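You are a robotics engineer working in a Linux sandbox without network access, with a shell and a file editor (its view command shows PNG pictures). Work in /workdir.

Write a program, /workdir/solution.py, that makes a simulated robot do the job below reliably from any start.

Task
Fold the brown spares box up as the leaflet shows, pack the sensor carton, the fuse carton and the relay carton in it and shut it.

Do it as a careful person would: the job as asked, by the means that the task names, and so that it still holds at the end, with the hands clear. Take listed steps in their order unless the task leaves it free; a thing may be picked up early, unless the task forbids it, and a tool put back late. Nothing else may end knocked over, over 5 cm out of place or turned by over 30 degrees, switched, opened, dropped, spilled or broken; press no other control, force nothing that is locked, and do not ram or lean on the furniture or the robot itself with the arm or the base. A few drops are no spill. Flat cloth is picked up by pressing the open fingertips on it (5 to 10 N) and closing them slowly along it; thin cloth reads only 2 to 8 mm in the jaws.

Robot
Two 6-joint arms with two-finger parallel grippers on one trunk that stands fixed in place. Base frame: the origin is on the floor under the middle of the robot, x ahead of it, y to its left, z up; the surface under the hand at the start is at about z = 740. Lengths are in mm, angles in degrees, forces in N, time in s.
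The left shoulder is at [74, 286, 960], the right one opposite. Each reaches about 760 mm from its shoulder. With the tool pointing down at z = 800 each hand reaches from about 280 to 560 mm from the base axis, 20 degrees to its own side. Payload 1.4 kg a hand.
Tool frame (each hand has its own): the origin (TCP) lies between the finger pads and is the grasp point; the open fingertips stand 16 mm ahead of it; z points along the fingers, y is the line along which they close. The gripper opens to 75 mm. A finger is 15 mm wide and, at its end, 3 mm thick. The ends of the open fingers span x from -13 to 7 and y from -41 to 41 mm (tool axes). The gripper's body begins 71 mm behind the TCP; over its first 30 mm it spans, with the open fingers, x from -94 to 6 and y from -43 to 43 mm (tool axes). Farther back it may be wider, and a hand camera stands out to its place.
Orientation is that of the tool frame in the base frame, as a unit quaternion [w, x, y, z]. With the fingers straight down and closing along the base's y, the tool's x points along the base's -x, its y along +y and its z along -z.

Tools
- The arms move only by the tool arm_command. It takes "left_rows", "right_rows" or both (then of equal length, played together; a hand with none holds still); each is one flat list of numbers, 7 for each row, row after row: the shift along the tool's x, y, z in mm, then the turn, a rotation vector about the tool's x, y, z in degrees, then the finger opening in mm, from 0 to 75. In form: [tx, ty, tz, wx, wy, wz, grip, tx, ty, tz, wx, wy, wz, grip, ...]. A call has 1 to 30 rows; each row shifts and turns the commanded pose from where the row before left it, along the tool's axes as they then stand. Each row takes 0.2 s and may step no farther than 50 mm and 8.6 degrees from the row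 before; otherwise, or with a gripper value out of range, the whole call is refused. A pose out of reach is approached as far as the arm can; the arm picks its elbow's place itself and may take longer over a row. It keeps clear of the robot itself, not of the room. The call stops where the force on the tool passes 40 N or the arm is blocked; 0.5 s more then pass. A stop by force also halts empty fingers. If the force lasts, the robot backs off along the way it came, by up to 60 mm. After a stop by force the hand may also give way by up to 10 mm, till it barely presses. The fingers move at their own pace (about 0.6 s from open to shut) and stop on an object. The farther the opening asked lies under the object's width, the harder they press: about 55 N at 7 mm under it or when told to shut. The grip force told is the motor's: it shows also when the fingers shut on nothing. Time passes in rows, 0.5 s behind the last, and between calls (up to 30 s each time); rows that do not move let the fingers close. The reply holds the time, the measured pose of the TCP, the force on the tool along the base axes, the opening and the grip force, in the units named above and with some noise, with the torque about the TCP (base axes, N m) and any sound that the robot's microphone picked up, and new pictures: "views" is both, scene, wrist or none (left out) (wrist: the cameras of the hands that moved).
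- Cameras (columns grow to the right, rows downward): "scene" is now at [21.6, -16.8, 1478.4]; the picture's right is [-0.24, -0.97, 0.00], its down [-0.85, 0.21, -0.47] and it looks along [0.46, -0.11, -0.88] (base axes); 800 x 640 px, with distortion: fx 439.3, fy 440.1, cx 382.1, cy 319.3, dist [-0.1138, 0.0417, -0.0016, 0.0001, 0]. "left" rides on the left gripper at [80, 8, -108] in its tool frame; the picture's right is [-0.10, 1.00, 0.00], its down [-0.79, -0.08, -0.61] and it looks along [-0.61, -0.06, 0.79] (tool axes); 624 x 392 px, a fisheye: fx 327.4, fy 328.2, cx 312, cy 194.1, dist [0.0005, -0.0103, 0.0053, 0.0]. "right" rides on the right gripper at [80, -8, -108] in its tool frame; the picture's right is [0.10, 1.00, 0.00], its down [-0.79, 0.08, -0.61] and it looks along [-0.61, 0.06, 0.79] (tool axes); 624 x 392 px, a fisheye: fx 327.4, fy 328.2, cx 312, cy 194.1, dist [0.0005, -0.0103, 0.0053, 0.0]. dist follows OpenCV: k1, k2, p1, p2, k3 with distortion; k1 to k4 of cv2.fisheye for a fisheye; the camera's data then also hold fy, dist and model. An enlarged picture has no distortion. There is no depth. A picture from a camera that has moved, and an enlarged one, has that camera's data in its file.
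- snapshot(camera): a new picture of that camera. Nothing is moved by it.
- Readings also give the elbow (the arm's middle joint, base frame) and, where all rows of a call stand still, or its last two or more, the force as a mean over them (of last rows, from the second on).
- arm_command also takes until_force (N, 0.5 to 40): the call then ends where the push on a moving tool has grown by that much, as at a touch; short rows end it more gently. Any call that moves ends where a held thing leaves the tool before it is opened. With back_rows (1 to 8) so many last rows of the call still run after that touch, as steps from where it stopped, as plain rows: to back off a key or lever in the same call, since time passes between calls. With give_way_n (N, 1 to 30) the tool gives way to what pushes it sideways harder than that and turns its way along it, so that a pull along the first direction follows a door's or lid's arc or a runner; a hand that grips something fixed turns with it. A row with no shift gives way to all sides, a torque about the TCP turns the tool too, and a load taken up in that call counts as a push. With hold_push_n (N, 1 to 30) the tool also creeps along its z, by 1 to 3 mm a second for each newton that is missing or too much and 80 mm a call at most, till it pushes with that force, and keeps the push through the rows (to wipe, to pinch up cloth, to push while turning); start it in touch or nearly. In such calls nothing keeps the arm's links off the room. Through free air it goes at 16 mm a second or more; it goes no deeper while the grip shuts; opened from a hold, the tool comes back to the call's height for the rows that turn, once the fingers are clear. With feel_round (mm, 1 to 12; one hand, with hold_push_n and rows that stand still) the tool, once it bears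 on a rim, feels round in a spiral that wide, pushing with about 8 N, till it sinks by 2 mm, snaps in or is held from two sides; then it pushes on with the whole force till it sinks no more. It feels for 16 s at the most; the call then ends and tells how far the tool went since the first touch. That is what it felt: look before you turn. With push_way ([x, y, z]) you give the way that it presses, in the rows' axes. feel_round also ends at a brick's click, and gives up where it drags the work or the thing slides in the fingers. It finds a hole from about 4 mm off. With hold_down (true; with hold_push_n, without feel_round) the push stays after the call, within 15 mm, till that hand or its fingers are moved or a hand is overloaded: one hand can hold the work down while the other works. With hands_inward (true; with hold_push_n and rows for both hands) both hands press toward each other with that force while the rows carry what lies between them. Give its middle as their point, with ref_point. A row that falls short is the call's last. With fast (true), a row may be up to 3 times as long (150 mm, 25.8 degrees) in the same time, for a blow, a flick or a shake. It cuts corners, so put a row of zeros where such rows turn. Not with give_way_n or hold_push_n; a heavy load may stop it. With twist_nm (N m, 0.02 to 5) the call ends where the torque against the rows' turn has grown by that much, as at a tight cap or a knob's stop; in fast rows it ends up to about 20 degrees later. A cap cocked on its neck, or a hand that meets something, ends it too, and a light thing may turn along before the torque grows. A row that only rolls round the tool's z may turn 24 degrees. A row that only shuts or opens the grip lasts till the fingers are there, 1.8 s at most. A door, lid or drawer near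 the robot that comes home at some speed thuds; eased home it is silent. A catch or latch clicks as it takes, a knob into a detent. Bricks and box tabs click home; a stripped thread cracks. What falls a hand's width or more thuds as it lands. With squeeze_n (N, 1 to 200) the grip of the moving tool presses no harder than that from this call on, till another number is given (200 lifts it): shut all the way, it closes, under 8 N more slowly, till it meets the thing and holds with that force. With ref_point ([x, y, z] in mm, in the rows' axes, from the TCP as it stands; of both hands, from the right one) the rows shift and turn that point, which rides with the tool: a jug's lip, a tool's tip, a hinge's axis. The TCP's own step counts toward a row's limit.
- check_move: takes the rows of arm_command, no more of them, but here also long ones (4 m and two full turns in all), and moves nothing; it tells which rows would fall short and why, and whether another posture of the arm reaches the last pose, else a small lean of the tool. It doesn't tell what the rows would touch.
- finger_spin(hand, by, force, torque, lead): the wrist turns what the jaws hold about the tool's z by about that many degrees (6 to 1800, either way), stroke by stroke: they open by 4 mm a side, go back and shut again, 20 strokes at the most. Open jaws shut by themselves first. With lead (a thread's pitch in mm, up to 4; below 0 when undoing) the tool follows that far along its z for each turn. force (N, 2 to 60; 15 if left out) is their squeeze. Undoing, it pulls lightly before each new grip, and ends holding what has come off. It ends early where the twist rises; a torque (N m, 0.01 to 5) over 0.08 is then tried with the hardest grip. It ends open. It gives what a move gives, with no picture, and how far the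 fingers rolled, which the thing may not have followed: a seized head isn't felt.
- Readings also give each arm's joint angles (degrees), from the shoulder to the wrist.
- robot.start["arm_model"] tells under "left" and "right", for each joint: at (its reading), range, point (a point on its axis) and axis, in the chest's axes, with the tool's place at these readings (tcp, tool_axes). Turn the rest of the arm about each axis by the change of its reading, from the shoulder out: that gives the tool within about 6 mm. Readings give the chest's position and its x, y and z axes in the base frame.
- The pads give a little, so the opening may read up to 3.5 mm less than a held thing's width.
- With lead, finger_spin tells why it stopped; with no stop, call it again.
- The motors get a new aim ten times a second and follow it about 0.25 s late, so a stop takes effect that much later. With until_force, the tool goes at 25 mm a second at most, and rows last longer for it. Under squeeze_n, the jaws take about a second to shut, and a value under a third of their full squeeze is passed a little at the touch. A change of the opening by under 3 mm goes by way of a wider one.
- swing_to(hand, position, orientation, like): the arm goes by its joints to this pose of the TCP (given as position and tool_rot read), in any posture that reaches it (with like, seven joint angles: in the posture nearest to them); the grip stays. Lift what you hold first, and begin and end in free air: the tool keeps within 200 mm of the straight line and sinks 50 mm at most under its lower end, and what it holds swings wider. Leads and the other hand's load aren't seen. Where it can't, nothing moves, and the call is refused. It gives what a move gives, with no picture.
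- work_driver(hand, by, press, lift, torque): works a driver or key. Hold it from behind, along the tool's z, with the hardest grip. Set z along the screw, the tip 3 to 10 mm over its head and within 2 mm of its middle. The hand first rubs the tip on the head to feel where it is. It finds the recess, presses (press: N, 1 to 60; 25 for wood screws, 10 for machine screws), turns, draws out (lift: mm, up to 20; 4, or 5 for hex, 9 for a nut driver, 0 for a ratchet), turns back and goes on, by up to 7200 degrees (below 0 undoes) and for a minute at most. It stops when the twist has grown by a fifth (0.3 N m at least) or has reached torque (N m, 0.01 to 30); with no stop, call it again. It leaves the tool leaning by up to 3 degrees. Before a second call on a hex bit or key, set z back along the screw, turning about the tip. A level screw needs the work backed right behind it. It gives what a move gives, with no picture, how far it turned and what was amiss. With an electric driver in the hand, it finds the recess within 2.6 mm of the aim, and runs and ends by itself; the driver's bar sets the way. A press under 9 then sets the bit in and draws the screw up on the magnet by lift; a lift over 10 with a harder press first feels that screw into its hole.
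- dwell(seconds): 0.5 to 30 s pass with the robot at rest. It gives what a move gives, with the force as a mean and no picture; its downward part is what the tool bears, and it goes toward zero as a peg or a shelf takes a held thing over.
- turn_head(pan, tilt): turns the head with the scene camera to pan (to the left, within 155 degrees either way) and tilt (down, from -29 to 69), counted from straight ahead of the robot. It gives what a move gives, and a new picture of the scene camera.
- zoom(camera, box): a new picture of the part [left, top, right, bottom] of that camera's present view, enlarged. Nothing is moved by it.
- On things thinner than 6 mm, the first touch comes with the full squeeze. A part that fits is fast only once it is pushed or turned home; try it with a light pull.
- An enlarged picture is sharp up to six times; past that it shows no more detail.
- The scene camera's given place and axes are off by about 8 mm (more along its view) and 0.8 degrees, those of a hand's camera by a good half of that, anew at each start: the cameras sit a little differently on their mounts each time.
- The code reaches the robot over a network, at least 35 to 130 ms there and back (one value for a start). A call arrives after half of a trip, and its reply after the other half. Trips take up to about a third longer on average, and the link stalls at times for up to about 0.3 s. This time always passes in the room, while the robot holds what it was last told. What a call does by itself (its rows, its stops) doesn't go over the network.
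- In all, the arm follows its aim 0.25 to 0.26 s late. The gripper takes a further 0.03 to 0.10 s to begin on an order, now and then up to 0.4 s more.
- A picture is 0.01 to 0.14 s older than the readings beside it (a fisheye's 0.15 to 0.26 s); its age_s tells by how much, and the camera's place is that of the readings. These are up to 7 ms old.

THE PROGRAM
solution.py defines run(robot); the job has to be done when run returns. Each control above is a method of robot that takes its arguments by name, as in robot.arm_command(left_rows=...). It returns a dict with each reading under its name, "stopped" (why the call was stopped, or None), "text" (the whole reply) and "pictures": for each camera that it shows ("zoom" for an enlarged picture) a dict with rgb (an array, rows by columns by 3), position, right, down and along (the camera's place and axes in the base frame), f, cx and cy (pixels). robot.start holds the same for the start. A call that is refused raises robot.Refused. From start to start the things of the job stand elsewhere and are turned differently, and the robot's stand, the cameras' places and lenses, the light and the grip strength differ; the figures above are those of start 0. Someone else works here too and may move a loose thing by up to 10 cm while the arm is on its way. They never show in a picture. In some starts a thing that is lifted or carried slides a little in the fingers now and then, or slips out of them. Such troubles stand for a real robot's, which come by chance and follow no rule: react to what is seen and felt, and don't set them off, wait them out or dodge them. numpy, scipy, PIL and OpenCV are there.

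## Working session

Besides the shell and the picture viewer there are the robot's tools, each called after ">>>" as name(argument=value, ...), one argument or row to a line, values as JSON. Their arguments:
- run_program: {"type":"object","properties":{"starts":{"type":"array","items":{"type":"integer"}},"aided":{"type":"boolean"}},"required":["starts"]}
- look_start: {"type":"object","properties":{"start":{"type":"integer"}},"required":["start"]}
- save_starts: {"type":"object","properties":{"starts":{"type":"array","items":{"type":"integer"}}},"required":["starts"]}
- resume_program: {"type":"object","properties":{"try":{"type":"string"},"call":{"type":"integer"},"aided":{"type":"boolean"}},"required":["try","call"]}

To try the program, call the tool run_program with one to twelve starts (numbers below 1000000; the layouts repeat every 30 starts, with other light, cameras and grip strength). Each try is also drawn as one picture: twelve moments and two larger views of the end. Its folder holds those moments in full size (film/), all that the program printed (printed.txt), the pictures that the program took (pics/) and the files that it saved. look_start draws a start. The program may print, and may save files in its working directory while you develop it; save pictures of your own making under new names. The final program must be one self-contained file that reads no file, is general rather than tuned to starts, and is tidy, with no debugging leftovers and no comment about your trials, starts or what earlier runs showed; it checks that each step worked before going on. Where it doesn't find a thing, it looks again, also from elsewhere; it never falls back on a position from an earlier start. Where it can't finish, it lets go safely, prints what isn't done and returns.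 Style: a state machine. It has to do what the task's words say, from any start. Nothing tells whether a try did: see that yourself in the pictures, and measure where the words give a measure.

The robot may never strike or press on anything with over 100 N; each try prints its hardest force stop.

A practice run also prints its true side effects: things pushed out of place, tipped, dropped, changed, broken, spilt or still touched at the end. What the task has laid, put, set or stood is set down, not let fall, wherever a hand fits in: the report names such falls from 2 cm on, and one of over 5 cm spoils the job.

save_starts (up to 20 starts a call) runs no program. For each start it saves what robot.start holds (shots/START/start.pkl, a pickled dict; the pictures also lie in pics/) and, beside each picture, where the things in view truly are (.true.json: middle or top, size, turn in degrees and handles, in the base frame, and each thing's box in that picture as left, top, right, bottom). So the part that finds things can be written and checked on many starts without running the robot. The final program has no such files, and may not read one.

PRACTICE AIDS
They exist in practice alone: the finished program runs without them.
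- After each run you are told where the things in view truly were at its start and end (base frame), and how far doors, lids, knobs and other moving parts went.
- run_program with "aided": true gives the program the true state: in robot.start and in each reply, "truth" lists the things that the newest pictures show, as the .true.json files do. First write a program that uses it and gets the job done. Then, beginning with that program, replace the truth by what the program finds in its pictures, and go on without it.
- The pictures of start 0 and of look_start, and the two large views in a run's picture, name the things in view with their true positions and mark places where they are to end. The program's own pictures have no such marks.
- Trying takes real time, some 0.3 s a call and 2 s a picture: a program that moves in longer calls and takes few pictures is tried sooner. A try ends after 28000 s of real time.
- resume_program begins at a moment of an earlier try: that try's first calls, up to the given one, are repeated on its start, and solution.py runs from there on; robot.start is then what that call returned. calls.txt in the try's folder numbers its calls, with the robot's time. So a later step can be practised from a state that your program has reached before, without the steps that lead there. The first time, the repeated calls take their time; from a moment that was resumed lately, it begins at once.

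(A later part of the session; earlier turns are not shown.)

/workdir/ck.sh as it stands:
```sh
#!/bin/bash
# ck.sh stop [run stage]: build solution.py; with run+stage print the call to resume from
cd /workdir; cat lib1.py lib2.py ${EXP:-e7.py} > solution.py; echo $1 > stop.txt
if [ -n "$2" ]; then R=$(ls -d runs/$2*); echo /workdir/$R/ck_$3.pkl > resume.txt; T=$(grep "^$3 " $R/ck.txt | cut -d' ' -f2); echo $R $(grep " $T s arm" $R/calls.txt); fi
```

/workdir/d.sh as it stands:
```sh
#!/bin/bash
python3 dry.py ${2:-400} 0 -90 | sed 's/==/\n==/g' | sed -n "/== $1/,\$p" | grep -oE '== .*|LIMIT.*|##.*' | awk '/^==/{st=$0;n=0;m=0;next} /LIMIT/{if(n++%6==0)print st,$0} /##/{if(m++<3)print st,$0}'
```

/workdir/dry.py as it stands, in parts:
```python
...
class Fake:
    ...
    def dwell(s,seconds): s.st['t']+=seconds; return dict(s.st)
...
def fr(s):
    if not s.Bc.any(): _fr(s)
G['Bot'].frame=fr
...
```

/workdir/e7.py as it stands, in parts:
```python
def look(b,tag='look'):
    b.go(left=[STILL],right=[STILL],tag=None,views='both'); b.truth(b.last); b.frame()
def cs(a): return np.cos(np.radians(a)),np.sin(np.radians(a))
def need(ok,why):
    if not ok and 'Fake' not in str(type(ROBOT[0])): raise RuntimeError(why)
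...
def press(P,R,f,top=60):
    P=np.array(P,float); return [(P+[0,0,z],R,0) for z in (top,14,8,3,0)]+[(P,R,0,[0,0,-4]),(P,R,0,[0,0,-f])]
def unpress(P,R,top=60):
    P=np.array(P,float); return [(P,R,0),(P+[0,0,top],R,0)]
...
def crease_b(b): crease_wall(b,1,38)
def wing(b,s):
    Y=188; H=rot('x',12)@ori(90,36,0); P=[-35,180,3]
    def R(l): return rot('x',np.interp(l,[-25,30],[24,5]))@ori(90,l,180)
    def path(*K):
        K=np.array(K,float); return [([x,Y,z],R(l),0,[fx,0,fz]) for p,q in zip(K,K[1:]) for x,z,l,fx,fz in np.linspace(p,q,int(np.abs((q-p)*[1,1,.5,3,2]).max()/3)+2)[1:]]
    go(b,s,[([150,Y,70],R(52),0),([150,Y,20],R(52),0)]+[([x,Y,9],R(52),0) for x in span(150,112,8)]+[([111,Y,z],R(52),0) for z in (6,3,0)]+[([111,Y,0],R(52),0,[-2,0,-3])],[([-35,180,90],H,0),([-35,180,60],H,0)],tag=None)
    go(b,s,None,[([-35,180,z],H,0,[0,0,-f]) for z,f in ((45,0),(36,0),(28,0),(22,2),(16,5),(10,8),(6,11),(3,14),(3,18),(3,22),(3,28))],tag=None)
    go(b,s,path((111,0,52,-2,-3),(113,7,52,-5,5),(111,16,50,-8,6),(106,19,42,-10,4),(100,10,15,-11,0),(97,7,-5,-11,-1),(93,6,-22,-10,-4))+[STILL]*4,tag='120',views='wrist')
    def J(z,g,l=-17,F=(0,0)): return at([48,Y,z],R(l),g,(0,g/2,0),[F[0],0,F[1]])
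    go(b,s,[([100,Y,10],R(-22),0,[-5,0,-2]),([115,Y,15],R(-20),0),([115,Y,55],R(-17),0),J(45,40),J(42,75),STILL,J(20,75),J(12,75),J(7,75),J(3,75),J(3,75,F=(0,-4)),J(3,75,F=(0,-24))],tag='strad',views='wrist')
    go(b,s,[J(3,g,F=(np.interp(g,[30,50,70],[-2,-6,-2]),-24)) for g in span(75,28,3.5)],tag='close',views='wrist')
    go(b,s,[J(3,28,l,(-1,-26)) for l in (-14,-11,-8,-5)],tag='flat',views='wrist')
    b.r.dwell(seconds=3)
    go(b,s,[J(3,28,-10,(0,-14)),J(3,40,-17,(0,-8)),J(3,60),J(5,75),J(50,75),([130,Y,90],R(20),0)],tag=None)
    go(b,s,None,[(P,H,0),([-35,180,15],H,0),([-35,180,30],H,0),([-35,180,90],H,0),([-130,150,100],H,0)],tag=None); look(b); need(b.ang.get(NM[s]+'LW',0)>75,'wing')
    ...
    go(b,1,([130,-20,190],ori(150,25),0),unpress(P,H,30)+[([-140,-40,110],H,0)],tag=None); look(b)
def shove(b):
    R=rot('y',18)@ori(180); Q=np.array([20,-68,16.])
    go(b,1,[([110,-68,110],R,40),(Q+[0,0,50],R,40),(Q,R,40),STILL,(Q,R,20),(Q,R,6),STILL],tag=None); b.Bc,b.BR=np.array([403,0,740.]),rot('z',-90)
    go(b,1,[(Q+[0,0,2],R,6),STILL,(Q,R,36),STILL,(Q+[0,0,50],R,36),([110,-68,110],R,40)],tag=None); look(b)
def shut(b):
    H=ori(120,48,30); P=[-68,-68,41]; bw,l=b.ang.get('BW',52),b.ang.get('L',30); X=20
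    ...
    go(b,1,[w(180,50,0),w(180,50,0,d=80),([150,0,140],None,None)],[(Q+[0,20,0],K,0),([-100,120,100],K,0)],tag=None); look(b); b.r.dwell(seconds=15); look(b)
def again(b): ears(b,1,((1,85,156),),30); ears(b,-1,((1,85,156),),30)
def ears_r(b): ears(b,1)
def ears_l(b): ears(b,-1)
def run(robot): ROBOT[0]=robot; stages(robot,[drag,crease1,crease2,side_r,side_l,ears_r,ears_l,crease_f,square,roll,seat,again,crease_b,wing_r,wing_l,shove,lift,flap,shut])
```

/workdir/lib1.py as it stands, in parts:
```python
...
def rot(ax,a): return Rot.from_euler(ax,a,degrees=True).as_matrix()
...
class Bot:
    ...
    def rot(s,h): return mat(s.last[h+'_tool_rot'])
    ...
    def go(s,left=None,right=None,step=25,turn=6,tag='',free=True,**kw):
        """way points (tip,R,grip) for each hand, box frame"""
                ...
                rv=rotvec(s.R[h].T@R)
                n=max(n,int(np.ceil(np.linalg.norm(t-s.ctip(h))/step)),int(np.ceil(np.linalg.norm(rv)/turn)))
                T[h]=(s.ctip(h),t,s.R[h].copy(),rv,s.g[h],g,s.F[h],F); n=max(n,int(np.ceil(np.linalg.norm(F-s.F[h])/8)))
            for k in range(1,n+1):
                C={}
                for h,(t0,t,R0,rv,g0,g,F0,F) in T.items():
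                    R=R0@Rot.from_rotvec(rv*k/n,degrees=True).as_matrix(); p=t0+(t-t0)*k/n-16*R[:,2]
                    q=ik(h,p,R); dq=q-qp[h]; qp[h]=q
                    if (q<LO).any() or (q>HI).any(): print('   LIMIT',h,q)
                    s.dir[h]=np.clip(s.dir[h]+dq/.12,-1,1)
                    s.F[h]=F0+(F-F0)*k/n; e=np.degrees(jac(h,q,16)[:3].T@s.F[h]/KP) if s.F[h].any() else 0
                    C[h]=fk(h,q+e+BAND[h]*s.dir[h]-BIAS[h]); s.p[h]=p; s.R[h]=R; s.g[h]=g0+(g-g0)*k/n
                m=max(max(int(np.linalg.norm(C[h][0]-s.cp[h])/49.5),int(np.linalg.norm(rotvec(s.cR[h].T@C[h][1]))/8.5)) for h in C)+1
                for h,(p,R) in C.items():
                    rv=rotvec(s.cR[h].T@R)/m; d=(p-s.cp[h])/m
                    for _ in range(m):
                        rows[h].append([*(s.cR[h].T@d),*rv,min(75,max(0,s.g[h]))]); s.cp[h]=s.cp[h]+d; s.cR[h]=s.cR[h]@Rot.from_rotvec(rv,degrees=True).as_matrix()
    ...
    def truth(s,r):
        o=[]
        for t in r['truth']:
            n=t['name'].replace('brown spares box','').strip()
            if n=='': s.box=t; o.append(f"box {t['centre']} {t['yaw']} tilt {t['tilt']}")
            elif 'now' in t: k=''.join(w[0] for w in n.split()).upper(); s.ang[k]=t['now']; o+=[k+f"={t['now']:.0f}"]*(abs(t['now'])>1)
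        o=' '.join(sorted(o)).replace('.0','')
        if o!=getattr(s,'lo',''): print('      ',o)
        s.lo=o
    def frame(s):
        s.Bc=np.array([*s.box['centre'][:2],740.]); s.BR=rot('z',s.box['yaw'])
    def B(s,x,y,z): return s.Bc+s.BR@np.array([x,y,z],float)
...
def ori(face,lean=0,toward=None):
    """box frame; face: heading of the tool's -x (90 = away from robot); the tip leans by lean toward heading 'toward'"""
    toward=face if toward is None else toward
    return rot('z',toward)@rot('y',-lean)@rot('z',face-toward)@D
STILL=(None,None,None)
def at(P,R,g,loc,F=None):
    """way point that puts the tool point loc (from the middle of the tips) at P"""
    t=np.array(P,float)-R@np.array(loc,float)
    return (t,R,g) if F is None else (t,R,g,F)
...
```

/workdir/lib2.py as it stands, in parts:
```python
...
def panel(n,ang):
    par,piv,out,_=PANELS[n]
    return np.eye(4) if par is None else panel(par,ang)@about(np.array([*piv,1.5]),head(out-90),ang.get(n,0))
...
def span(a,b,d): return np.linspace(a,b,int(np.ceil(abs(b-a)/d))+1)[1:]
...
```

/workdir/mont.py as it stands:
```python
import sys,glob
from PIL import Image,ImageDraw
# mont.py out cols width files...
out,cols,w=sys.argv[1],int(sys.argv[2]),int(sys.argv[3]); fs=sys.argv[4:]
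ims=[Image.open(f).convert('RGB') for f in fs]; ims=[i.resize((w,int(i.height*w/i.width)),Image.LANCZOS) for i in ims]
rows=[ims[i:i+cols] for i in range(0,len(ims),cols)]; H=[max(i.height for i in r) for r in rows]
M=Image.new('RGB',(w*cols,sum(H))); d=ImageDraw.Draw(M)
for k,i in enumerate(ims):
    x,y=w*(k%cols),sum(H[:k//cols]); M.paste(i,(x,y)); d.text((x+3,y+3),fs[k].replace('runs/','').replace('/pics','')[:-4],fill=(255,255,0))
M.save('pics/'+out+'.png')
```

>>> resume_program(
  try="056_start9",
  call=118,
  aided=true,
)

```text
start 9: the program ran to its end; ended at 467 s after 40 calls; force stops 0; side effects: none; picture: runs/062_start9/film.png
truly, at the start (base frame, mm): brown spares box middle [382.0, -9.0, 741.0], turned -100.0 degrees; sensor carton middle [440.0, 360.0, 752.0], turned -113.0 degrees; brown spares box inside top [383.0, -9.0, 743.0], turned -100.0 degrees; fuse carton middle [457.0, -315.0, 750.0], turned -175.0 degrees; relay carton middle [311.0, -227.0, 753.0], turned 16.0 degrees; brown spares box left front ear middle [312.0, 126.0, 741.0], turned to 0.0 degrees (shut 90.0, open 0.0); brown spares box front wall middle [292.0, 7.0, 741.0], turned to -0.0 degrees (shut 90.0, open 0.0); brown spares box left side middle [403.0, 110.0, 741.0], turned to 0.0 degrees (shut 90.0, open 0.0); brown spares box wall top middle [270.0, 11.0, 741.0], turned to -0.0 degrees (shut 90.0, open 0.0); brown spares box inner wall middle [249.0, 15.0, 741.0], turned to -0.0 degrees (shut 90.0, open 0.0); brown spares box left back ear middle [491.0, 94.0, 741.0], turned to 0.0 degrees (shut 90.0, open 0.0); brown spares box back wall middle [471.0, -24.0, 741.0], turned to -0.0 degrees (shut 90.0, open 0.0); brown spares box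 right front ear middle [271.0, -111.0, 741.0], turned to 0.0 degrees (shut 90.0, open 0.0); brown spares box right side middle [361.0, -127.0, 741.0], turned to 0.0 degrees (shut 90.0, open 0.0); brown spares box right back ear middle [449.0, -143.0, 741.0], turned to 0.0 degrees (shut 90.0, open 0.0); brown spares box left lid wing middle [577.0, 70.0, 741.0], turned to 0.0 degrees (shut 90.0, open 0.0)
truly, at the end (base frame, mm): brown spares box middle [364.0, 12.0, 741.0], turned -103.0 degrees; sensor carton middle [440.0, 360.0, 752.0], turned -113.0 degrees; brown spares box inside top [366.0, 11.0, 743.0], turned -103.0 degrees; fuse carton middle [457.0, -315.0, 750.0], turned -175.0 degrees; relay carton middle [311.0, -227.0, 753.0], turned 16.0 degrees; brown spares box left side middle [387.0, 110.0, 761.0], turned to 90.7 degrees (shut 90.0, open 0.0); brown spares box left back ear middle [448.0, 74.0, 760.0], turned to 91.9 degrees (shut 90.0, open 0.0); brown spares box wall top middle [297.0, 27.0, 780.0], turned to 90.2 degrees (shut 90.0, open 0.0); brown spares box inner wall middle [301.0, 26.0, 761.0], turned to 88.7 degrees (shut 90.0, open 0.0); brown spares box front wall middle [294.0, 27.0, 761.0], turned to 89.2 degrees (shut 90.0, open 0.0); brown spares box back wall middle [452.0, -8.0, 745.0], turned to 10.9 degrees (shut 90.0, open 0.0); brown spares box left lid wing middle [557.0, 67.0, 773.0], turned to 89.9 degrees (shut 90.0, open 0.0); brown spares box right back ear middle [415.0, -82.0, 760.0], turned to 85.5 degrees (shut 90.0, open 0.0); brown spares box right side middle [342.0, -87.0, 761.0], turned to 90.6 degrees (shut 90.0, open 0.0); brown spares box right lid wing middle [514.0, -120.0, 772.0], turned to 98.7 degrees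 (shut 90.0, open 0.0); brown spares box lid middle [535.0, -27.0, 758.0], turned to -2.5 degrees (shut 90.0, open 0.0)
truly, parts that move: brown spares box left front ear turns from 90 (shut) to 0 (open) degrees: 0 at the start, 0 to 0 on the way, 0 at the end; brown spares box front wall turns from 90 (shut) to 0 (open) degrees: -0 at the start, -0 to 89.4 on the way, 89.2 at the end; brown spares box left side turns from 90 (shut) to 0 (open) degrees: 0 at the start, 0 to 92 on the way, 90.7 at the end; brown spares box wall top turns from 90 (shut) to 0 (open) degrees: -0 at the start, -0 to 90.2 on the way, 90.2 at the end; brown spares box inner wall turns from 90 (shut) to 0 (open) degrees: -0 at the start, -0 to 92.9 on the way, 88.7 at the end; brown spares box left back ear turns from 90 (shut) to 0 (open) degrees: 0 at the start, 0 to 92 on the way, 91.9 at the end; brown spares box back wall turns from 90 (shut) to 0 (open) degrees: -0 at the start, -0 to 34.4 on the way, 10.9 at the end; brown spares box right front ear turns from 90 (shut) to 0 (open) degrees: 0 at the start, 0 to 89.5 on the way, 89.5 at the end
 right [ 10.3  77.5  13.8 106.6  44.1 -75.2]
   LIMIT right [ 10.4  79.6  13.8 110.3  45.1 -75.7]
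   LIMIT right [ 10.5  81.8  13.8 114.1  46.  -76.4]
   LIMIT right [ 10.6  84.   13.8 117.9  46.9 -77.2]
   LIMIT right [ 10.7  86.2  13.8 121.8  47.8 -78.2]
   LIMIT right [ 10.9  88.4  13.8 125.9  48.6 -79.3]
   LIMIT right [ 11.   90.7  13.8 130.   49.3 -80.6]
   LIMIT right [ 11.2  93.   13.8 134.2  50.  -82. ]
   LIMIT right [ 11.4  95.2  13.8 138.6  50.6 -83.6]
   LIMIT right [ 12.8  95.7  13.8 137.4  51.9 -82.7]
   LIMIT right [ 12.8  95.7  13.8 137.4  51.9 -82.7]
   LIMIT right [ 12.8  95.7  13.8 137.4  51.9 -82.7]
   LIMIT right [ 12.8  95.7  13.8 137.4  51.9 -82.7]
   LIMIT right [ 12.8  95.7  13.8 137.4  51.9 -82.7]
   LIMIT right [ 12.8  95.7  13.8 137.4  51.9 -82.7]
   LIMIT right [ 12.8  95.7  13.8 137.4  51.9 -82.7]
   ! right hand out of reach, approached as far as the arm can: row 19 (row 19: joint 4 at its end (1 is at the shoulder); short by 9.0 mm and 3.0 degrees)
148 pinch  t443.2 r tip [112.  145.3 157.5] err [ 72.  -98.9 100.4] F [ 1.7 -4.7  1.3] g 0.0
       BW=17 FW=89 IW=89 LBE=92 LS=91 RBE=86 RLW=99 RS=91 WT=90 box [358, 1, 809] -116 tilt 34
   LIMIT right [ 12.9  94.8  13.8 134.3  51.6 -81.5]
   LIMIT right [ 12.9  93.9  13.8 131.2  51.3 -80.3]
   LIMIT right [ 13.   93.1  13.8 128.1  50.9 -79.1]
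   LIMIT right [ 13.1  92.2  13.8 125.   50.5 -78. ]
   LIMIT right [ 13.2  91.4  13.8 121.9  50.  -76.9]
   LIMIT right [ 13.3  90.7  13.8 118.9  49.5 -75.9]
   LIMIT right [ 13.5  89.9  13.8 115.8  49.  -74.9]
   LIMIT right [ 13.6  89.2  13.8 112.8  48.4 -73.9]
   LIMIT right [ 13.7  88.5  13.8 109.8  47.7 -73. ]
   LIMIT right [ 13.9  87.8  13.8 106.8  47.1 -72.2]
   LIMIT right [ 14.1  87.2  13.8 103.8  46.4 -71.4]
   LIMIT right [ 14.2  86.6  13.8 100.8  45.6 -70.7]
   LIMIT right [ 14.4  86.1  13.8  97.8  44.9 -70. ]
   LIMIT right [ 14.6  85.6  13.8  94.9  44.  -69.4]
   LIMIT right [ 14.8  85.1  13.8  91.9  43.2 -68.8]
   LIMIT right [ 15.1  84.7  13.8  89.   42.3 -68.3]
   ! right hand out of reach, approached as far as the arm can: row 18 (row 18: the arm can't take that pose from this posture; short by 3.0 mm and 3.0 degrees)
150 fold   t454.1 r tip [ 40.  323.  375.1] err [ -0.   92.5 366.2] F [-0.2 -1.7  0.9] g 0.0
       BW=13 FW=89 IW=89 L=-1 LBE=92 LLW=90 LS=91 RBE=86 RLW=99 RS=91 WT=90 box [374, 4, 781] -103 tilt 19
       BW=11 FW=89 IW=89 L=-2 LBE=92 LLW=90 LS=91 RBE=86 RLW=99 RS=91 WT=90 box [364, 12, 741] -103 tilt 0
```

```bash
cd /workdir && grep -v LIMIT runs/062_start9/printed.txt | sed -E 's/(FW|IW|LBE|RBE|LS|RS|WT|LFE|RFE)=[0-9]+ //g' | head -52; R=runs/062_start9/pics; python3 mont.py a 4 480 $(ls $R/*scene.png | tail -7 | head -4)
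```

```text
       BW=14 LLW=1 RLW=1 box [362, -1, 741] -93 tilt 0
== wing_r
119 120    t347.0 r tip [ 85.2 185.7  16.4] err [-7.8 -2.3 10.4] F [11.8 -8.1  4.5] g 0.0
       BW=14 LLW=2 RLW=126 box [360, -3, 759] -91 tilt 14
120 strad  t351.0 r tip [ 84.5 182.7  10.8] err [ 0.6 -1.4 -2.4] F [ 2.  -2.3 22.5] g 74.0
       BW=14 LLW=2 RLW=66 box [360, -3, 759] -91 tilt 14
121 close  t354.4 r tip [ 68.  178.9   1.2] err [ 6.6 -7.6 -5.6] F [ 2.5 -1.7 20. ] g 27.6
       BW=14 LLW=2 RLW=153 box [360, -3, 759] -91 tilt 14
122 flat   t355.8 r tip [ 59.2 201.4  17.6] err [-2.8 13.8 13.5] F [-0.5  1.  25.5] g 27.3
       BW=14 LLW=2 RLW=171 box [360, -3, 759] -91 tilt 14
       BW=14 LLW=2 RLW=99 box [358, -3, 741] -91 tilt 0
== wing_l
129 120    t381.3 l tip [-64.  189.   14.2] err [29.   1.   8.2] F [-9.2 -6.6  4. ] g 0.0
       BW=13 LLW=167 RLW=99 box [356, 0, 758] -93 tilt 14
130 strad  t385.3 l tip [-85.2 176.3  12.8] err [-1.3 -7.7 -0.4] F [-2.7 -5.1 25.1] g 74.4
       BW=13 LLW=90 RLW=99 box [356, 0, 758] -93 tilt 14
131 close  t388.8 l tip [-55.6 182.1   7.9] err [ 5.8 -4.5  1.1] F [-0.7 -1.  24.4] g 28.2
       BW=13 LLW=137 RLW=99 box [356, 0, 758] -93 tilt 14
132 flat   t390.3 l tip [-73.4 164.2 -12.2] err [-11.4 -23.5 -16.4] F [ 2.5  2.3 20.1] g 28.1
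       BW=13 LLW=153 RLW=99 box [356, 0, 758] -93 tilt 14
       BW=14 LLW=90 RLW=99 box [354, 0, 741] -92 tilt 0
== shove
       BW=14 LLW=90 box [406, 2, 741] -92 tilt 0
== lift
141 under  t420.5 l tip [-64.7 -66.5  42.2] err [3.3 1.5 1.2] F [-3.6 -0.1 17.1] g 0.0
141 under  t420.5 r tip [ 89.5 166.4  13.7] err [  7.5 -44.7   0.3] F [ 0.1  3.2 -0.6] g 0.0
       BW=14 RLW=99 box [407, 2, 741] -92 tilt 0
143 up     t430.8 r tip [76.2 -9.6 94.9] err [ 4.2  2.9 -1.8] F [ 1.4  4.7 -0.8] g 0.0
       BW=19 RLW=99 box [348, -1, 809] -123 tilt 35
145 rest   t434.9 l tip [-68.9 -75.4  33. ] err [-0.9 -7.4 -8. ] F [-1.3 -0.9 13.6] g 0.0
145 rest   t434.9 r tip [132.1 130.8 132.8] err [2.1 1.  5.3] F [ -0.3 -11.8  -0.1] g 0.0
       BW=18 RLW=99 box [350, 0, 813] -122 tilt 36
== flap
   ! right hand out of reach, approached as far as the arm can: row 19 (row 19: joint 4 at its end (1 is at the shoulder); short by 9.0 mm and 3.0 degrees)
148 pinch  t443.2 r tip [112.  145.3 157.5] err [ 72.  -98.9 100.4] F [ 1.7 -4.7  1.3] g 0.0
       BW=17 RLW=99 box [358, 1, 809] -116 tilt 34
   ! right hand out of reach, approached as far as the arm can: row 18 (row 18: the arm can't take that pose from this posture; short by 3.0 mm and 3.0 degrees)
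150 fold   t454.1 r tip [ 40.  323.  375.1] err [ -0.   92.5 366.2] F [-0.2 -1.7  0.9] g 0.0
       BW=13 L=-1 LLW=90 RLW=99 box [374, 4, 781] -103 tilt 19
       BW=11 L=-2 LLW=90 RLW=99 box [364, 12, 741] -103 tilt 0
```

View /workdir/pics/a.png

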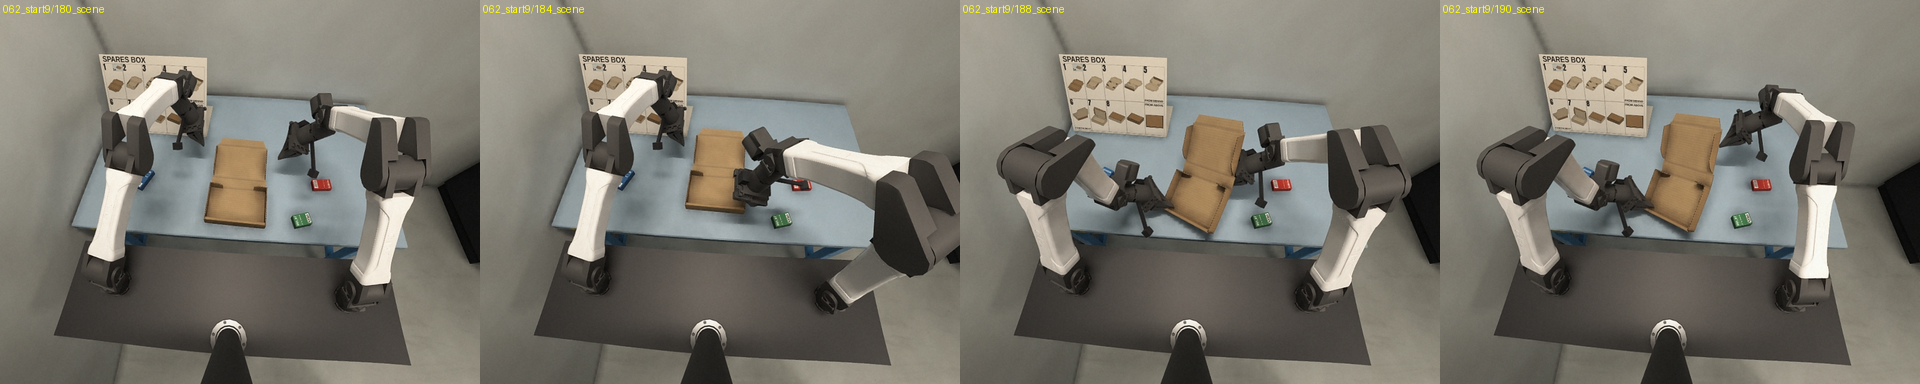

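```bash
cd /workdir
python3 - <<'E'
s=open('e7.py').read()
a=s.index("def wing(b,s):"); e=s.index("def again")
s=s[:a]+'''def tuck(b,s,Y,PX,pitch,k=1):
    H=rot('x',12)@ori(90,36,0); P=np.array([PX,Y-8,3.])
    def R(l): return rot('x',np.interp(l,[-25,30],[pitch,5]))@ori(90,l,180)
    def path(*K):
        K=np.array(K,float); return [([x,Y,z],R(l),0,[fx*k,0,fz*k]) for p,q in zip(K,K[1:]) for x,z,l,fx,fz in np.linspace(p,q,int(np.abs((q-p)*[1,1,.5,3,2]).max()/3)+2)[1:]]
    go(b,s,[([150,Y,70],R(52),0),([150,Y,20],R(52),0)]+[([x,Y,9],R(52),0) for x in span(150,112,8)]+[([111,Y,z],R(52),0) for z in (6,3,0)]+[([111,Y,0],R(52),0,[-2,0,-3])],[(P+[0,0,90],H,0),(P+[0,0,60],H,0)],tag=None)
    go(b,s,None,[(P+[0,0,z-3],H,0,[0,0,-f]) for z,f in ((45,0),(36,0),(28,0),(22,2),(16,5),(10,8),(6,11),(3,14),(3,18),(3,22),(3,28))],tag=None)
    go(b,s,path((111,0,52,-2,-3),(113,7,52,-5,5),(111,16,50,-8,6),(106,19,42,-10,4)),[(P,H,0,[u*(k-1)*12,0,-28]) for u in span(0,1,.08)],tag='60',views='wrist')
    go(b,s,path((106,19,42,-10,4),(100,10,15,-11,0),(97,7,-5,-11,-1),(93,6,-22,-10,-4))+[STILL]*4,tag='120',views='wrist')
    def J(z,g,l=-15,F=(0,0)): return at([48,Y,z],R(l),g,(0,g/2,0),[F[0]*k,0,F[1]])
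    go(b,s,[([100,Y,10],R(-22),0,[-5,0,-2]),([115,Y,15],R(-20),0),([115,Y,55],R(-17),0),J(45,40),J(42,75),STILL,J(20,75),J(12,75),J(7,75),J(3,75),J(3,75,F=(0,-4)),J(3,75,F=(0,-24))],(P,H,0,[0,0,-22]),tag='strad',views='wrist')
    go(b,s,[J(3,g,F=(np.interp(g,[30,50,70],[-2,-6,-2]),-24)) for g in span(75,26,3.5)],tag='close',views='wrist')
    go(b,s,[J(3,26,l,(-2,-24-8*(k-1))) for l in span(-15,-4,1.4)],tag='flat',views='wrist')
    b.r.dwell(seconds=3); go(b,s,[STILL],tag='held',views='wrist')
    go(b,s,[J(3,28,-10,(0,-14)),J(3,40,-17,(0,-8)),J(3,60),J(5,75),J(50,75),([130,Y,100],R(20),0)],tag=None)
    go(b,s,None,[(P+[0,0,z],H,0) for z in (0,12,27,90)]+[([-130,Y-30,100],H,0)],tag=None); look(b)
def wing_r(b): tuck(b,1,188,-35,24); need(b.ang.get('RLW',0)>75,'wing')
def wing_l(b): tuck(b,-1,188,-35,24); need(b.ang.get('LLW',0)>75,'wing')
def turn(b):
    R=rot('x',8)@ori(90); Q=np.array([-101.5,10,18.])
    b.go(left=[(Q+[0,0,80],R,40),(Q+[0,0,25],R,40),(Q,R,40),STILL,(Q,R,20),(Q,R,0),STILL],right=([260,50,130],ori(90,30,180),0),tag=None); b.Bc,b.BR=np.array([390,110,740.]),rot('z',-182)
    b.go(left=[(Q+[0,0,3],R,0),(Q,R,0),STILL,(Q,R,30),STILL,(Q+[0,0,70],R,30),([0,-30,110],ori(180,30,90),0)],tag=None); look(b)
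def sideways(b,y=0): b.Bc=b.B(0,y,0); b.BR=b.BR@rot('z',90)
def flap(b): sideways(b,242.7-97); tuck(b,1,-15,-22,5,1.3); need(b.ang.get('LF',0)>75,'flap')
def lidpt(a,s,d=0,bw=None):
    bw=min(a,90) if bw is None else bw
    p=panel('L',{'BW':bw,'L':a-bw})@[0,109.8+s,1.5-d,1]; return np.array([p[1],0,p[2]])
def lift(b):
    sideways(b); H=ori(90,30,0); P=[-20,-20,3]
    def w(a): return (lidpt(a,np.interp(a,[20,70],[120,105]),3),ori(90,np.interp(a,[30,120],[62,20]),180),0,[0,0,0] if a<14 else [-2.5*cs(a)[1],0,2.5*cs(a)[0]])
    R=w(0)[1]
    go(b,1,[([290,0,90],R,0),([285,0,22],R,0),([260,0,18],R,0),w(7)],press(P,H,24,80),tag='under',views='wrist')
    go(b,1,[w(a) for a in span(7,90,3)],tag='90',views='both')
    go(b,1,[w(a) for a in span(90,122,3)]+[STILL]*15,tag='up',views='both')
    go(b,1,[w(a)[:3] for a in span(122,50,8)]+[([240,0,150],None,0)],tag=None); go(b,1,None,unpress(P,H,60)+[([-120,0,100],H,0)],tag=None); look(b)
def shut(b):
    sideways(b); H=ori(90,50,0); P=[-69,0,41]; bw,l=b.ang.get('BW',52),b.ang.get('L',15)
    def w(a,off=0,F=None):
        k=np.interp(a,[bw+l,125],[bw,88]); lean=np.interp(a,[115,150],[-8,20]); sl=48+lean
        t=lidpt(a,133,2,k)+45*np.array([cs(min(sl,180-a))[0],0,-cs(min(sl,180-a))[1]])+[4,0,off]; f=np.interp(a,[bw+l,120],[0,4])
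        return (t,ori(180,lean),0,F or [-f*cs(min(sl,180-a))[1],0,-f*cs(min(sl,180-a))[0]])
    go(b,1,[w(bw+l,30),w(bw+l,10)],press(P,H,18,50),tag='hook',views='both')
    go(b,1,[w(a) for a in span(bw+l,110,3)],tag='110',views='both')
    go(b,1,[w(a) for a in span(110,140,3)],tag='140',views='both')
    go(b,1,[w(a) for a in span(140,152,3)],tag='152',views='both')
    go(b,1,None,unpress(P,H,8)+[([-100,0,50],H,0)],tag=None)
    go(b,1,[w(a) for a in span(152,166,2)],[STILL],tag='166',views='both')
    go(b,1,[w(a) for a in span(166,180,2)],[STILL],tag='180',views='both')
def down_(b):
    b.frame(); sideways(b); R=ori(180,20)
    go(b,1,[(None,None,None,[-2,0,-f]) for f in (6,9,12,15,18,18,18)],[STILL],tag='press',views='both'); print(b.last.get('heard'))
    go(b,1,[(None,None,None,[0,0,0]),([-10,0,50],R,0),([-10,0,60],R,0),([0,0,80],R,0),([40,0,130],R,0),([150,0,160],R,0)],tag=None); look(b); b.r.dwell(seconds=10); look(b)
'''+s[e:]
s=s.replace("shove,lift,flap,shut]","turn,flap,lift,shut,down_]")
open('e7.py','w').write(s)
l=open('lib1.py').read().replace("print('   LIMIT',h,q)","k%4==1 and print('   LIMIT',h,q)")
l=l.replace("""o+=[k+f"={t['now']:.0f}"]*(abs(t['now'])>1)""","""o+=[k+f"={t['now']:.0f}"]*(abs(t['now']-s.__dict__.setdefault('said',{}).get(k,0))>1.5); s.said[k]=t['now'] if abs(t['now']-s.said.get(k,0))>1.5 else s.said.get(k,0)""")
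open('lib1.py','w').write(l)
E
./ck.sh none 062 wing_l; ./d.sh turn
```

```text
runs/062_start9 140 402.8 s arm_command
== flap ## t425.2 hands 21 table 23 xmin 244
== flap ## t434.6 hands 22 table 23 xmin 244
== lift LIMIT right [ 14.6  83.6  13.8 111.3  31.7 -36.5]
== lift LIMIT left [ -55.1   37.8  113.8    9.3   23.6 -139.1]
== lift LIMIT left [ -55.1   39.6  114.     7.3   23.6 -139.1]
== lift LIMIT right [ 22.5  93.9  13.8 132.1  21.5 -77.9]
== lift LIMIT right [ 23.3  90.4  13.8 133.6  21.8 -76.8]
== lift LIMIT right [ 25.1  85.6  13.8 129.4  21.  -72.5]
== lift LIMIT right [ 27.4  81.3  13.8 124.7  19.8 -67.8]
== lift LIMIT right [ 30.4  77.5  13.8 119.7  18.1 -62.6]
== lift ## t452.0 hands 17 table 29 xmin 222
== lift LIMIT right [ 33.6  74.7  13.8 114.2  15.4 -57.5]
== lift LIMIT right [ 36.9  73.3  13.8 108.8  12.4 -52.8]
== lift LIMIT right [ 36.9  73.3  13.8 108.8  12.4 -52.8]
== lift LIMIT right [ 36.9  73.3  13.8 108.8  12.4 -52.8]
== lift LIMIT right [ 32.4  75.6  13.8 116.3  16.5 -59.4]
== lift LIMIT right [ 24.9  86.   13.8 129.8  21.1 -72.9]
== lift ## t463.8 hands 38 table 29 xmin 173
== lift LIMIT left [ -67.9   14.1  125.1   27.6   27.2 -152.7]
== lift ## t464.6 hands 146 table 137 xmin 173
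== shut LIMIT left [ -68.5   16.1  122.5   30.2   28.6 -156.4]
== shut LIMIT left [-70.3  47.4  76.5  73.1  35.3 158.7]
== shut LIMIT left [-63.8  86.2  13.8 125.2  22.8 111.8]
== shut LIMIT left [-63.2  90.7  13.8 121.8  21.6 109.4]
== shut LIMIT left [-63.2  91.   13.8 121.5  21.6 109.4]
== shut ## t472.0 hands 66 table 100 xmin 173
== shut LIMIT right [ 46.6  48.2  58.   67.8   5.3 138.8]
== shut LIMIT right [ 42.6  39.   73.1  62.3   5.7 134.9]
== shut LIMIT right [ 38.3  32.8  85.3  57.3   5.5 130.5]
== shut LIMIT right [ 38.8  37.1  81.9  65.8  -5.4 131. ]
== shut ## t480.4 hands 20 table 55 xmin 232
== shut LIMIT right [ 41.2  45.2  73.5  75.3 -14.4 135. ]
== shut ## t481.8 hands 7 table 55 xmin 232
== shut LIMIT left [-64.6  90.2  13.8 122.7  20.7 108.4]
== shut LIMIT left [-64.6  90.2  13.8 122.7  20.7 108.4]
== shut LIMIT left [-64.6  90.2  13.8 122.7  20.7 108.4]
== shut LIMIT left [-64.6  90.2  13.8 122.7  20.7 108.4]
== shut LIMIT left [-64.6  90.2  13.8 122.7  20.7 108.4]
== down_ LIMIT left [-64.6  90.2  13.8 122.7  20.7 108.4]
== down_ LIMIT left [-64.6  90.2  13.8 122.7  20.7 108.4]
== down_ LIMIT left [-64.6  90.2  13.8 122.7  20.7 108.4]
== down_ ## t490.4 hands 2 table 76 xmin 216
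== down_ ## t496.6 hands 1 table 76 xmin 215
== down_ ## t497.4 hands 4 table 80 xmin 215
== down_ LIMIT left [-64.6  90.2  13.8 122.7  20.7 108.4]
```

```bash
cd /workdir && sed -i "s/^def sideways(b,y=0): /def sideways(b,y=0): b.keep=(b.Bc,b.BR); /" e7.py && sed -i "s/    if not s.Bc.any(): _fr(s)/    if not s.Bc.any(): _fr(s)\n    if 'keep' in s.__dict__: s.Bc,s.BR=s.__dict__.pop('keep')/" dry.py && ./ck.sh none 062 wing_l; ./d.sh turn
```

```text
runs/062_start9 140 402.8 s arm_command
== flap ## t425.2 hands 21 table 23 xmin 244
== flap ## t434.6 hands 22 table 23 xmin 244
== shut LIMIT right [ 47.6  58.   39.2  89.   -5.2 -40.1]
== shut LIMIT right [ 50.8  72.2  13.8 100.4  -4.8 -36.9]
== shut LIMIT right [ 51.9  73.8  13.8  90.5   1.4 -36.1]
```

```bash
cd /workdir && python3 - <<'E'
s=open('e7.py').read()
s=s.replace("def shut(b):","""def shove(b):
    sideways(b); R=ori(90); Q=np.array([-68,0,16.])
    b.go(left=[(Q+[0,0,70],R,40),(Q+[0,0,30],R,40),(Q,R,40),STILL,(Q,R,20),(Q,R,6),STILL],right=([340,0,200],ori(135,20,180),0),tag=None); b.Bc,b.BR=np.array([390,-20,740.]),rot('z',-90)
    b.go(left=[(Q+[0,0,2],R,6),STILL,(Q,R,36),STILL,(Q+[0,0,50],R,36),([-130,0,110],ori(90,30,0),0)],tag=None); look(b)
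def shut(b):""").replace("lift,shut,down_]","lift,shove,shut,down_]")
open('e7.py','w').write(s)
E
./ck.sh none 062 wing_l; ./d.sh turn; ./ck.sh shove
```

```text
runs/062_start9 140 402.8 s arm_command
== flap ## t425.2 hands 21 table 23 xmin 244
== flap ## t434.6 hands 22 table 23 xmin 244
== shut LIMIT right [ 47.6  58.   39.2  89.   -5.2 -40.1]
== shut LIMIT right [ 50.8  72.2  13.8 100.4  -4.8 -36.9]
== shut LIMIT right [ 51.9  73.8  13.8  90.5   1.4 -36.1]
```

>>> resume_program(
  try="062_start9",
  call=140,
  aided=true,
)

```text
start 9: the program ran to its end; ended at 455 s after 17 calls; force stops 0; side effects: none; picture: runs/063_start9/film.png
truly, at the start (base frame, mm): brown spares box middle [382.0, -9.0, 741.0], turned -100.0 degrees; sensor carton middle [440.0, 360.0, 752.0], turned -113.0 degrees; brown spares box inside top [383.0, -9.0, 743.0], turned -100.0 degrees; fuse carton middle [457.0, -315.0, 750.0], turned -175.0 degrees; relay carton middle [311.0, -227.0, 753.0], turned 16.0 degrees; brown spares box left front ear middle [312.0, 126.0, 741.0], turned to 0.0 degrees (shut 90.0, open 0.0); brown spares box front wall middle [292.0, 7.0, 741.0], turned to -0.0 degrees (shut 90.0, open 0.0); brown spares box left side middle [403.0, 110.0, 741.0], turned to 0.0 degrees (shut 90.0, open 0.0); brown spares box wall top middle [270.0, 11.0, 741.0], turned to -0.0 degrees (shut 90.0, open 0.0); brown spares box inner wall middle [249.0, 15.0, 741.0], turned to -0.0 degrees (shut 90.0, open 0.0); brown spares box left back ear middle [491.0, 94.0, 741.0], turned to 0.0 degrees (shut 90.0, open 0.0); brown spares box back wall middle [471.0, -24.0, 741.0], turned to -0.0 degrees (shut 90.0, open 0.0); brown spares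 box right front ear middle [271.0, -111.0, 741.0], turned to 0.0 degrees (shut 90.0, open 0.0); brown spares box right side middle [361.0, -127.0, 741.0], turned to 0.0 degrees (shut 90.0, open 0.0); brown spares box right back ear middle [449.0, -143.0, 741.0], turned to 0.0 degrees (shut 90.0, open 0.0); brown spares box left lid wing middle [577.0, 70.0, 741.0], turned to 0.0 degrees (shut 90.0, open 0.0)
truly, at the end (base frame, mm): brown spares box middle [388.0, 111.0, 741.0], turned 179.0 degrees; sensor carton middle [440.0, 360.0, 752.0], turned -113.0 degrees; brown spares box inside top [388.0, 110.0, 743.0], turned 179.0 degrees; fuse carton middle [457.0, -315.0, 750.0], turned -175.0 degrees; relay carton middle [311.0, -227.0, 753.0], turned 16.0 degrees; brown spares box lid flap middle [385.0, -139.0, 792.0], turned to 0.2 degrees (shut 90.0, open 0.0); brown spares box right side middle [286.0, 113.0, 761.0], turned to 90.6 degrees (shut 90.0, open 0.0); brown spares box wall top middle [388.0, 180.0, 780.0], turned to 87.6 degrees (shut 90.0, open 0.0); brown spares box right back ear middle [307.0, 42.0, 760.0], turned to 85.1 degrees (shut 90.0, open 0.0); brown spares box right front ear middle [311.0, 181.0, 760.0], turned to 89.5 degrees (shut 90.0, open 0.0); brown spares box inner wall middle [388.0, 176.0, 761.0], turned to 91.3 degrees (shut 90.0, open 0.0); brown spares box front wall middle [388.0, 183.0, 761.0], turned to 89.2 degrees (shut 90.0, open 0.0); brown spares box lid middle [386.0, -61.0, 769.0], turned to 3.2 degrees (shut 90.0, open 0.0); brown spares box back wall middle [387.0, 21.0, 746.0], turned to 13.1 degrees (shut 90.0, open 0.0); brown spares box right lid wing middle [291.0, -58.0, 783.0], turned to 98.6 degrees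 (shut 90.0, open 0.0); brown spares box left back ear middle [466.0, 43.0, 760.0], turned to 92.0 degrees (shut 90.0, open 0.0)
truly, parts that move: brown spares box left front ear turns from 90 (shut) to 0 (open) degrees: 0 at the start, 0 to 0 on the way, 0 at the end; brown spares box front wall turns from 90 (shut) to 0 (open) degrees: -0 at the start, -0 to 89.2 on the way, 89.2 at the end; brown spares box left side turns from 90 (shut) to 0 (open) degrees: 0 at the start, 0 to 90.3 on the way, 90.2 at the end; brown spares box wall top turns from 90 (shut) to 0 (open) degrees: -0 at the start, -0 to 87.6 on the way, 87.6 at the end; brown spares box inner wall turns from 90 (shut) to 0 (open) degrees: -0 at the start, -0 to 91.3 on the way, 91.3 at the end; brown spares box left back ear turns from 90 (shut) to 0 (open) degrees: 0 at the start, 0 to 92 on the way, 92 at the end; brown spares box back wall turns from 90 (shut) to 0 (open) degrees: -0 at the start, -0 to 14.5 on the way, 13.1 at the end; brown spares box right front ear turns from 90 (shut) to 0 (open) degrees: 0 at the start, 0 to 89.5 on the way, 89.5 at the end
       BW=14 IW=91 LBE=92 LLW=90 LS=90 RBE=85 RLW=99 RS=91 WT=88 box [354, 0, 741] -92 tilt 0
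== turn
       FW=89 RFE=90 box [389, 111, 741] 180 tilt 0
== flap
144 60     t429.1 l tip [-26.5 -36.6  -1. ] err [ -4.5 -13.6  -4. ] F [-11.    0.9  31.3] g 0.0
144 60     t429.1 r tip [ 98.9 -13.6  36.5] err [-7.1  1.4 17.5] F [11.6  2.4 -1.3] g 0.0
       L=20 LF=6 box [388, 111, 758] 179 tilt 13
145 120    t432.9 r tip [38.6 -8.1  5.6] err [-54.4   6.9  -0.4] F [ 2.9 -4.8  0.7] g 0.0
       L=2 LF=0 box [388, 111, 761] 179 tilt 15
146 strad  t437.0 l tip [-24.6 -33.5   2.3] err [ -2.6 -10.5  -0.7] F [-7.9  1.4 25.6] g 0.0
146 strad  t437.0 r tip [ 83.8 -16.2  11.7] err [-0.4 -0.3 -0.9] F [-0.6  1.5 21.4] g 74.4
       box [388, 110, 761] 179 tilt 15
147 close  t440.5 r tip [ 57.2 -16.8   6.7] err [-3.4 -1.5  0.4] F [ 5.2 -1.2 19.5] g 25.4
148 flat   t442.7 r tip [ 58.6 -16.1   2.8] err [-2.4 -1.1 -1.1] F [ 0.6  3.6 19.2] g 25.5
149 held   t447.1 r tip [ 58.4 -16.    2.7] err [-2.5 -0.9 -1.2] F [ 0.7  2.7 19.7] g 25.5
       box [388, 111, 741] 179 tilt 0
FAILED flap
```

```bash
cd /workdir && python3 - <<'E'
s=open('e7.py').read()
a=s.index("def tuck("); e=s.index("def turn")
s=s[:a]+'''def tuck(b,s,Y,PX,pitch,k=1):
    H=rot('x',pitch/2)@ori(90,44,0); P=np.array([PX,Y-8,3.])
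    def R(l): return rot('x',np.interp(l,[-25,30],[pitch,5]))@ori(90,l,180)
    def path(*K):
        K=np.array(K,float); return [([x,Y,z],R(l),0,[fx*k,0,fz*k]) for p,q in zip(K,K[1:]) for x,z,l,fx,fz in np.linspace(p,q,int(np.abs((q-p)*[1,1,.5,3,2]).max()/3)+2)[1:]]
    go(b,s,[([150,Y,70],R(52),0),([150,Y,20],R(52),0)]+[([x,Y,9],R(52),0) for x in span(150,112,8)]+[([111,Y,z],R(52),0) for z in (6,3,0)]+[([111,Y,0],R(52),0,[-2,0,-3])],[(P+[0,0,90],H,0),(P+[0,0,60],H,0)],tag=None)
    go(b,s,None,[(P+[0,0,z-3],H,0,[0,0,-f]) for z,f in ((45,0),(36,0),(28,0),(22,2),(16,5),(10,8),(6,11),(3,14),(3,18),(3,22),(3,28))],tag=None)
    go(b,s,path((111,0,52,-2,-3),(113,7,52,-5,4),(111,15,50,-8,5),(106,17,42,-10,3)),[(P,H,0,[u*(k-1)*12,0,-28]) for u in span(0,1,.08)],tag='60',views='wrist')
    go(b,s,path((106,17,42,-10,3),(100,9,12,-11,0))+[STILL]*4,tag='90',views='wrist')
    def J(z,g,l=-3,F=(0,0)): return at([48,Y,z],R(l),g,(0,g/2,0),[F[0],0,F[1]])
    go(b,s,[([104,Y,10],R(12),0,[-5,0,0]),([135,Y,15],R(12),0),([140,Y,90],R(12),0)],tag=None)
    go(b,s,None,[(P+[0,0,z],H,0) for z in (0,12,27,90)]+[([-130,Y-30,100],H,0)],tag=None)
    go(b,s,[J(85,75),J(50,75)]+[J(z,75) for z in (40,30,22,16,11,7,3)]+[J(3,75,F=(0,-4)),J(3,75,F=(0,-28))],tag='strad',views='wrist')
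    def K(g): return J(3,g,np.interp(g,[26,34,42,52,68,75],[-7,-18,-23,-21,-5,-3]),(np.interp(g,[28,40,55,72],[-2,-7,-7,-2]),-28))
    go(b,s,[K(g) for g in span(75,47,3.2)],tag='close',views='wrist')
    go(b,s,[K(g) for g in span(47,26,3.2)],tag='flat',views='wrist')
    b.r.dwell(seconds=3); go(b,s,[STILL],tag='held',views='wrist')
    go(b,s,[J(3,28,-10,(0,-14)),J(3,40,-17,(0,-8)),J(3,60,-15),J(5,75,-12),J(20,75,-12),J(35,75,-12),J(80,75,-12),([130,Y,110],R(20),0)],tag=None); look(b)
def wing_r(b): tuck(b,1,188,10,24); need(b.ang.get('RLW',0)>75,'wing')
def wing_l(b): tuck(b,-1,188,10,24); need(b.ang.get('LLW',0)>75,'wing')
'''+s[e:]
s=s.replace("tuck(b,1,-15,-22,5,1.3)","tuck(b,1,-15,62,5,1.3)")
open('e7.py','w').write(s)
E
./ck.sh none 062 wing_l; ./d.sh wing_r; ./ck.sh shove
```

```text
runs/062_start9 140 402.8 s arm_command
== shut LIMIT right [ 47.6  58.   39.2  89.   -5.2 -40.1]
== shut LIMIT right [ 50.8  72.2  13.8 100.4  -4.8 -36.9]
== shut LIMIT right [ 51.9  73.8  13.8  90.5   1.4 -36.1]
```

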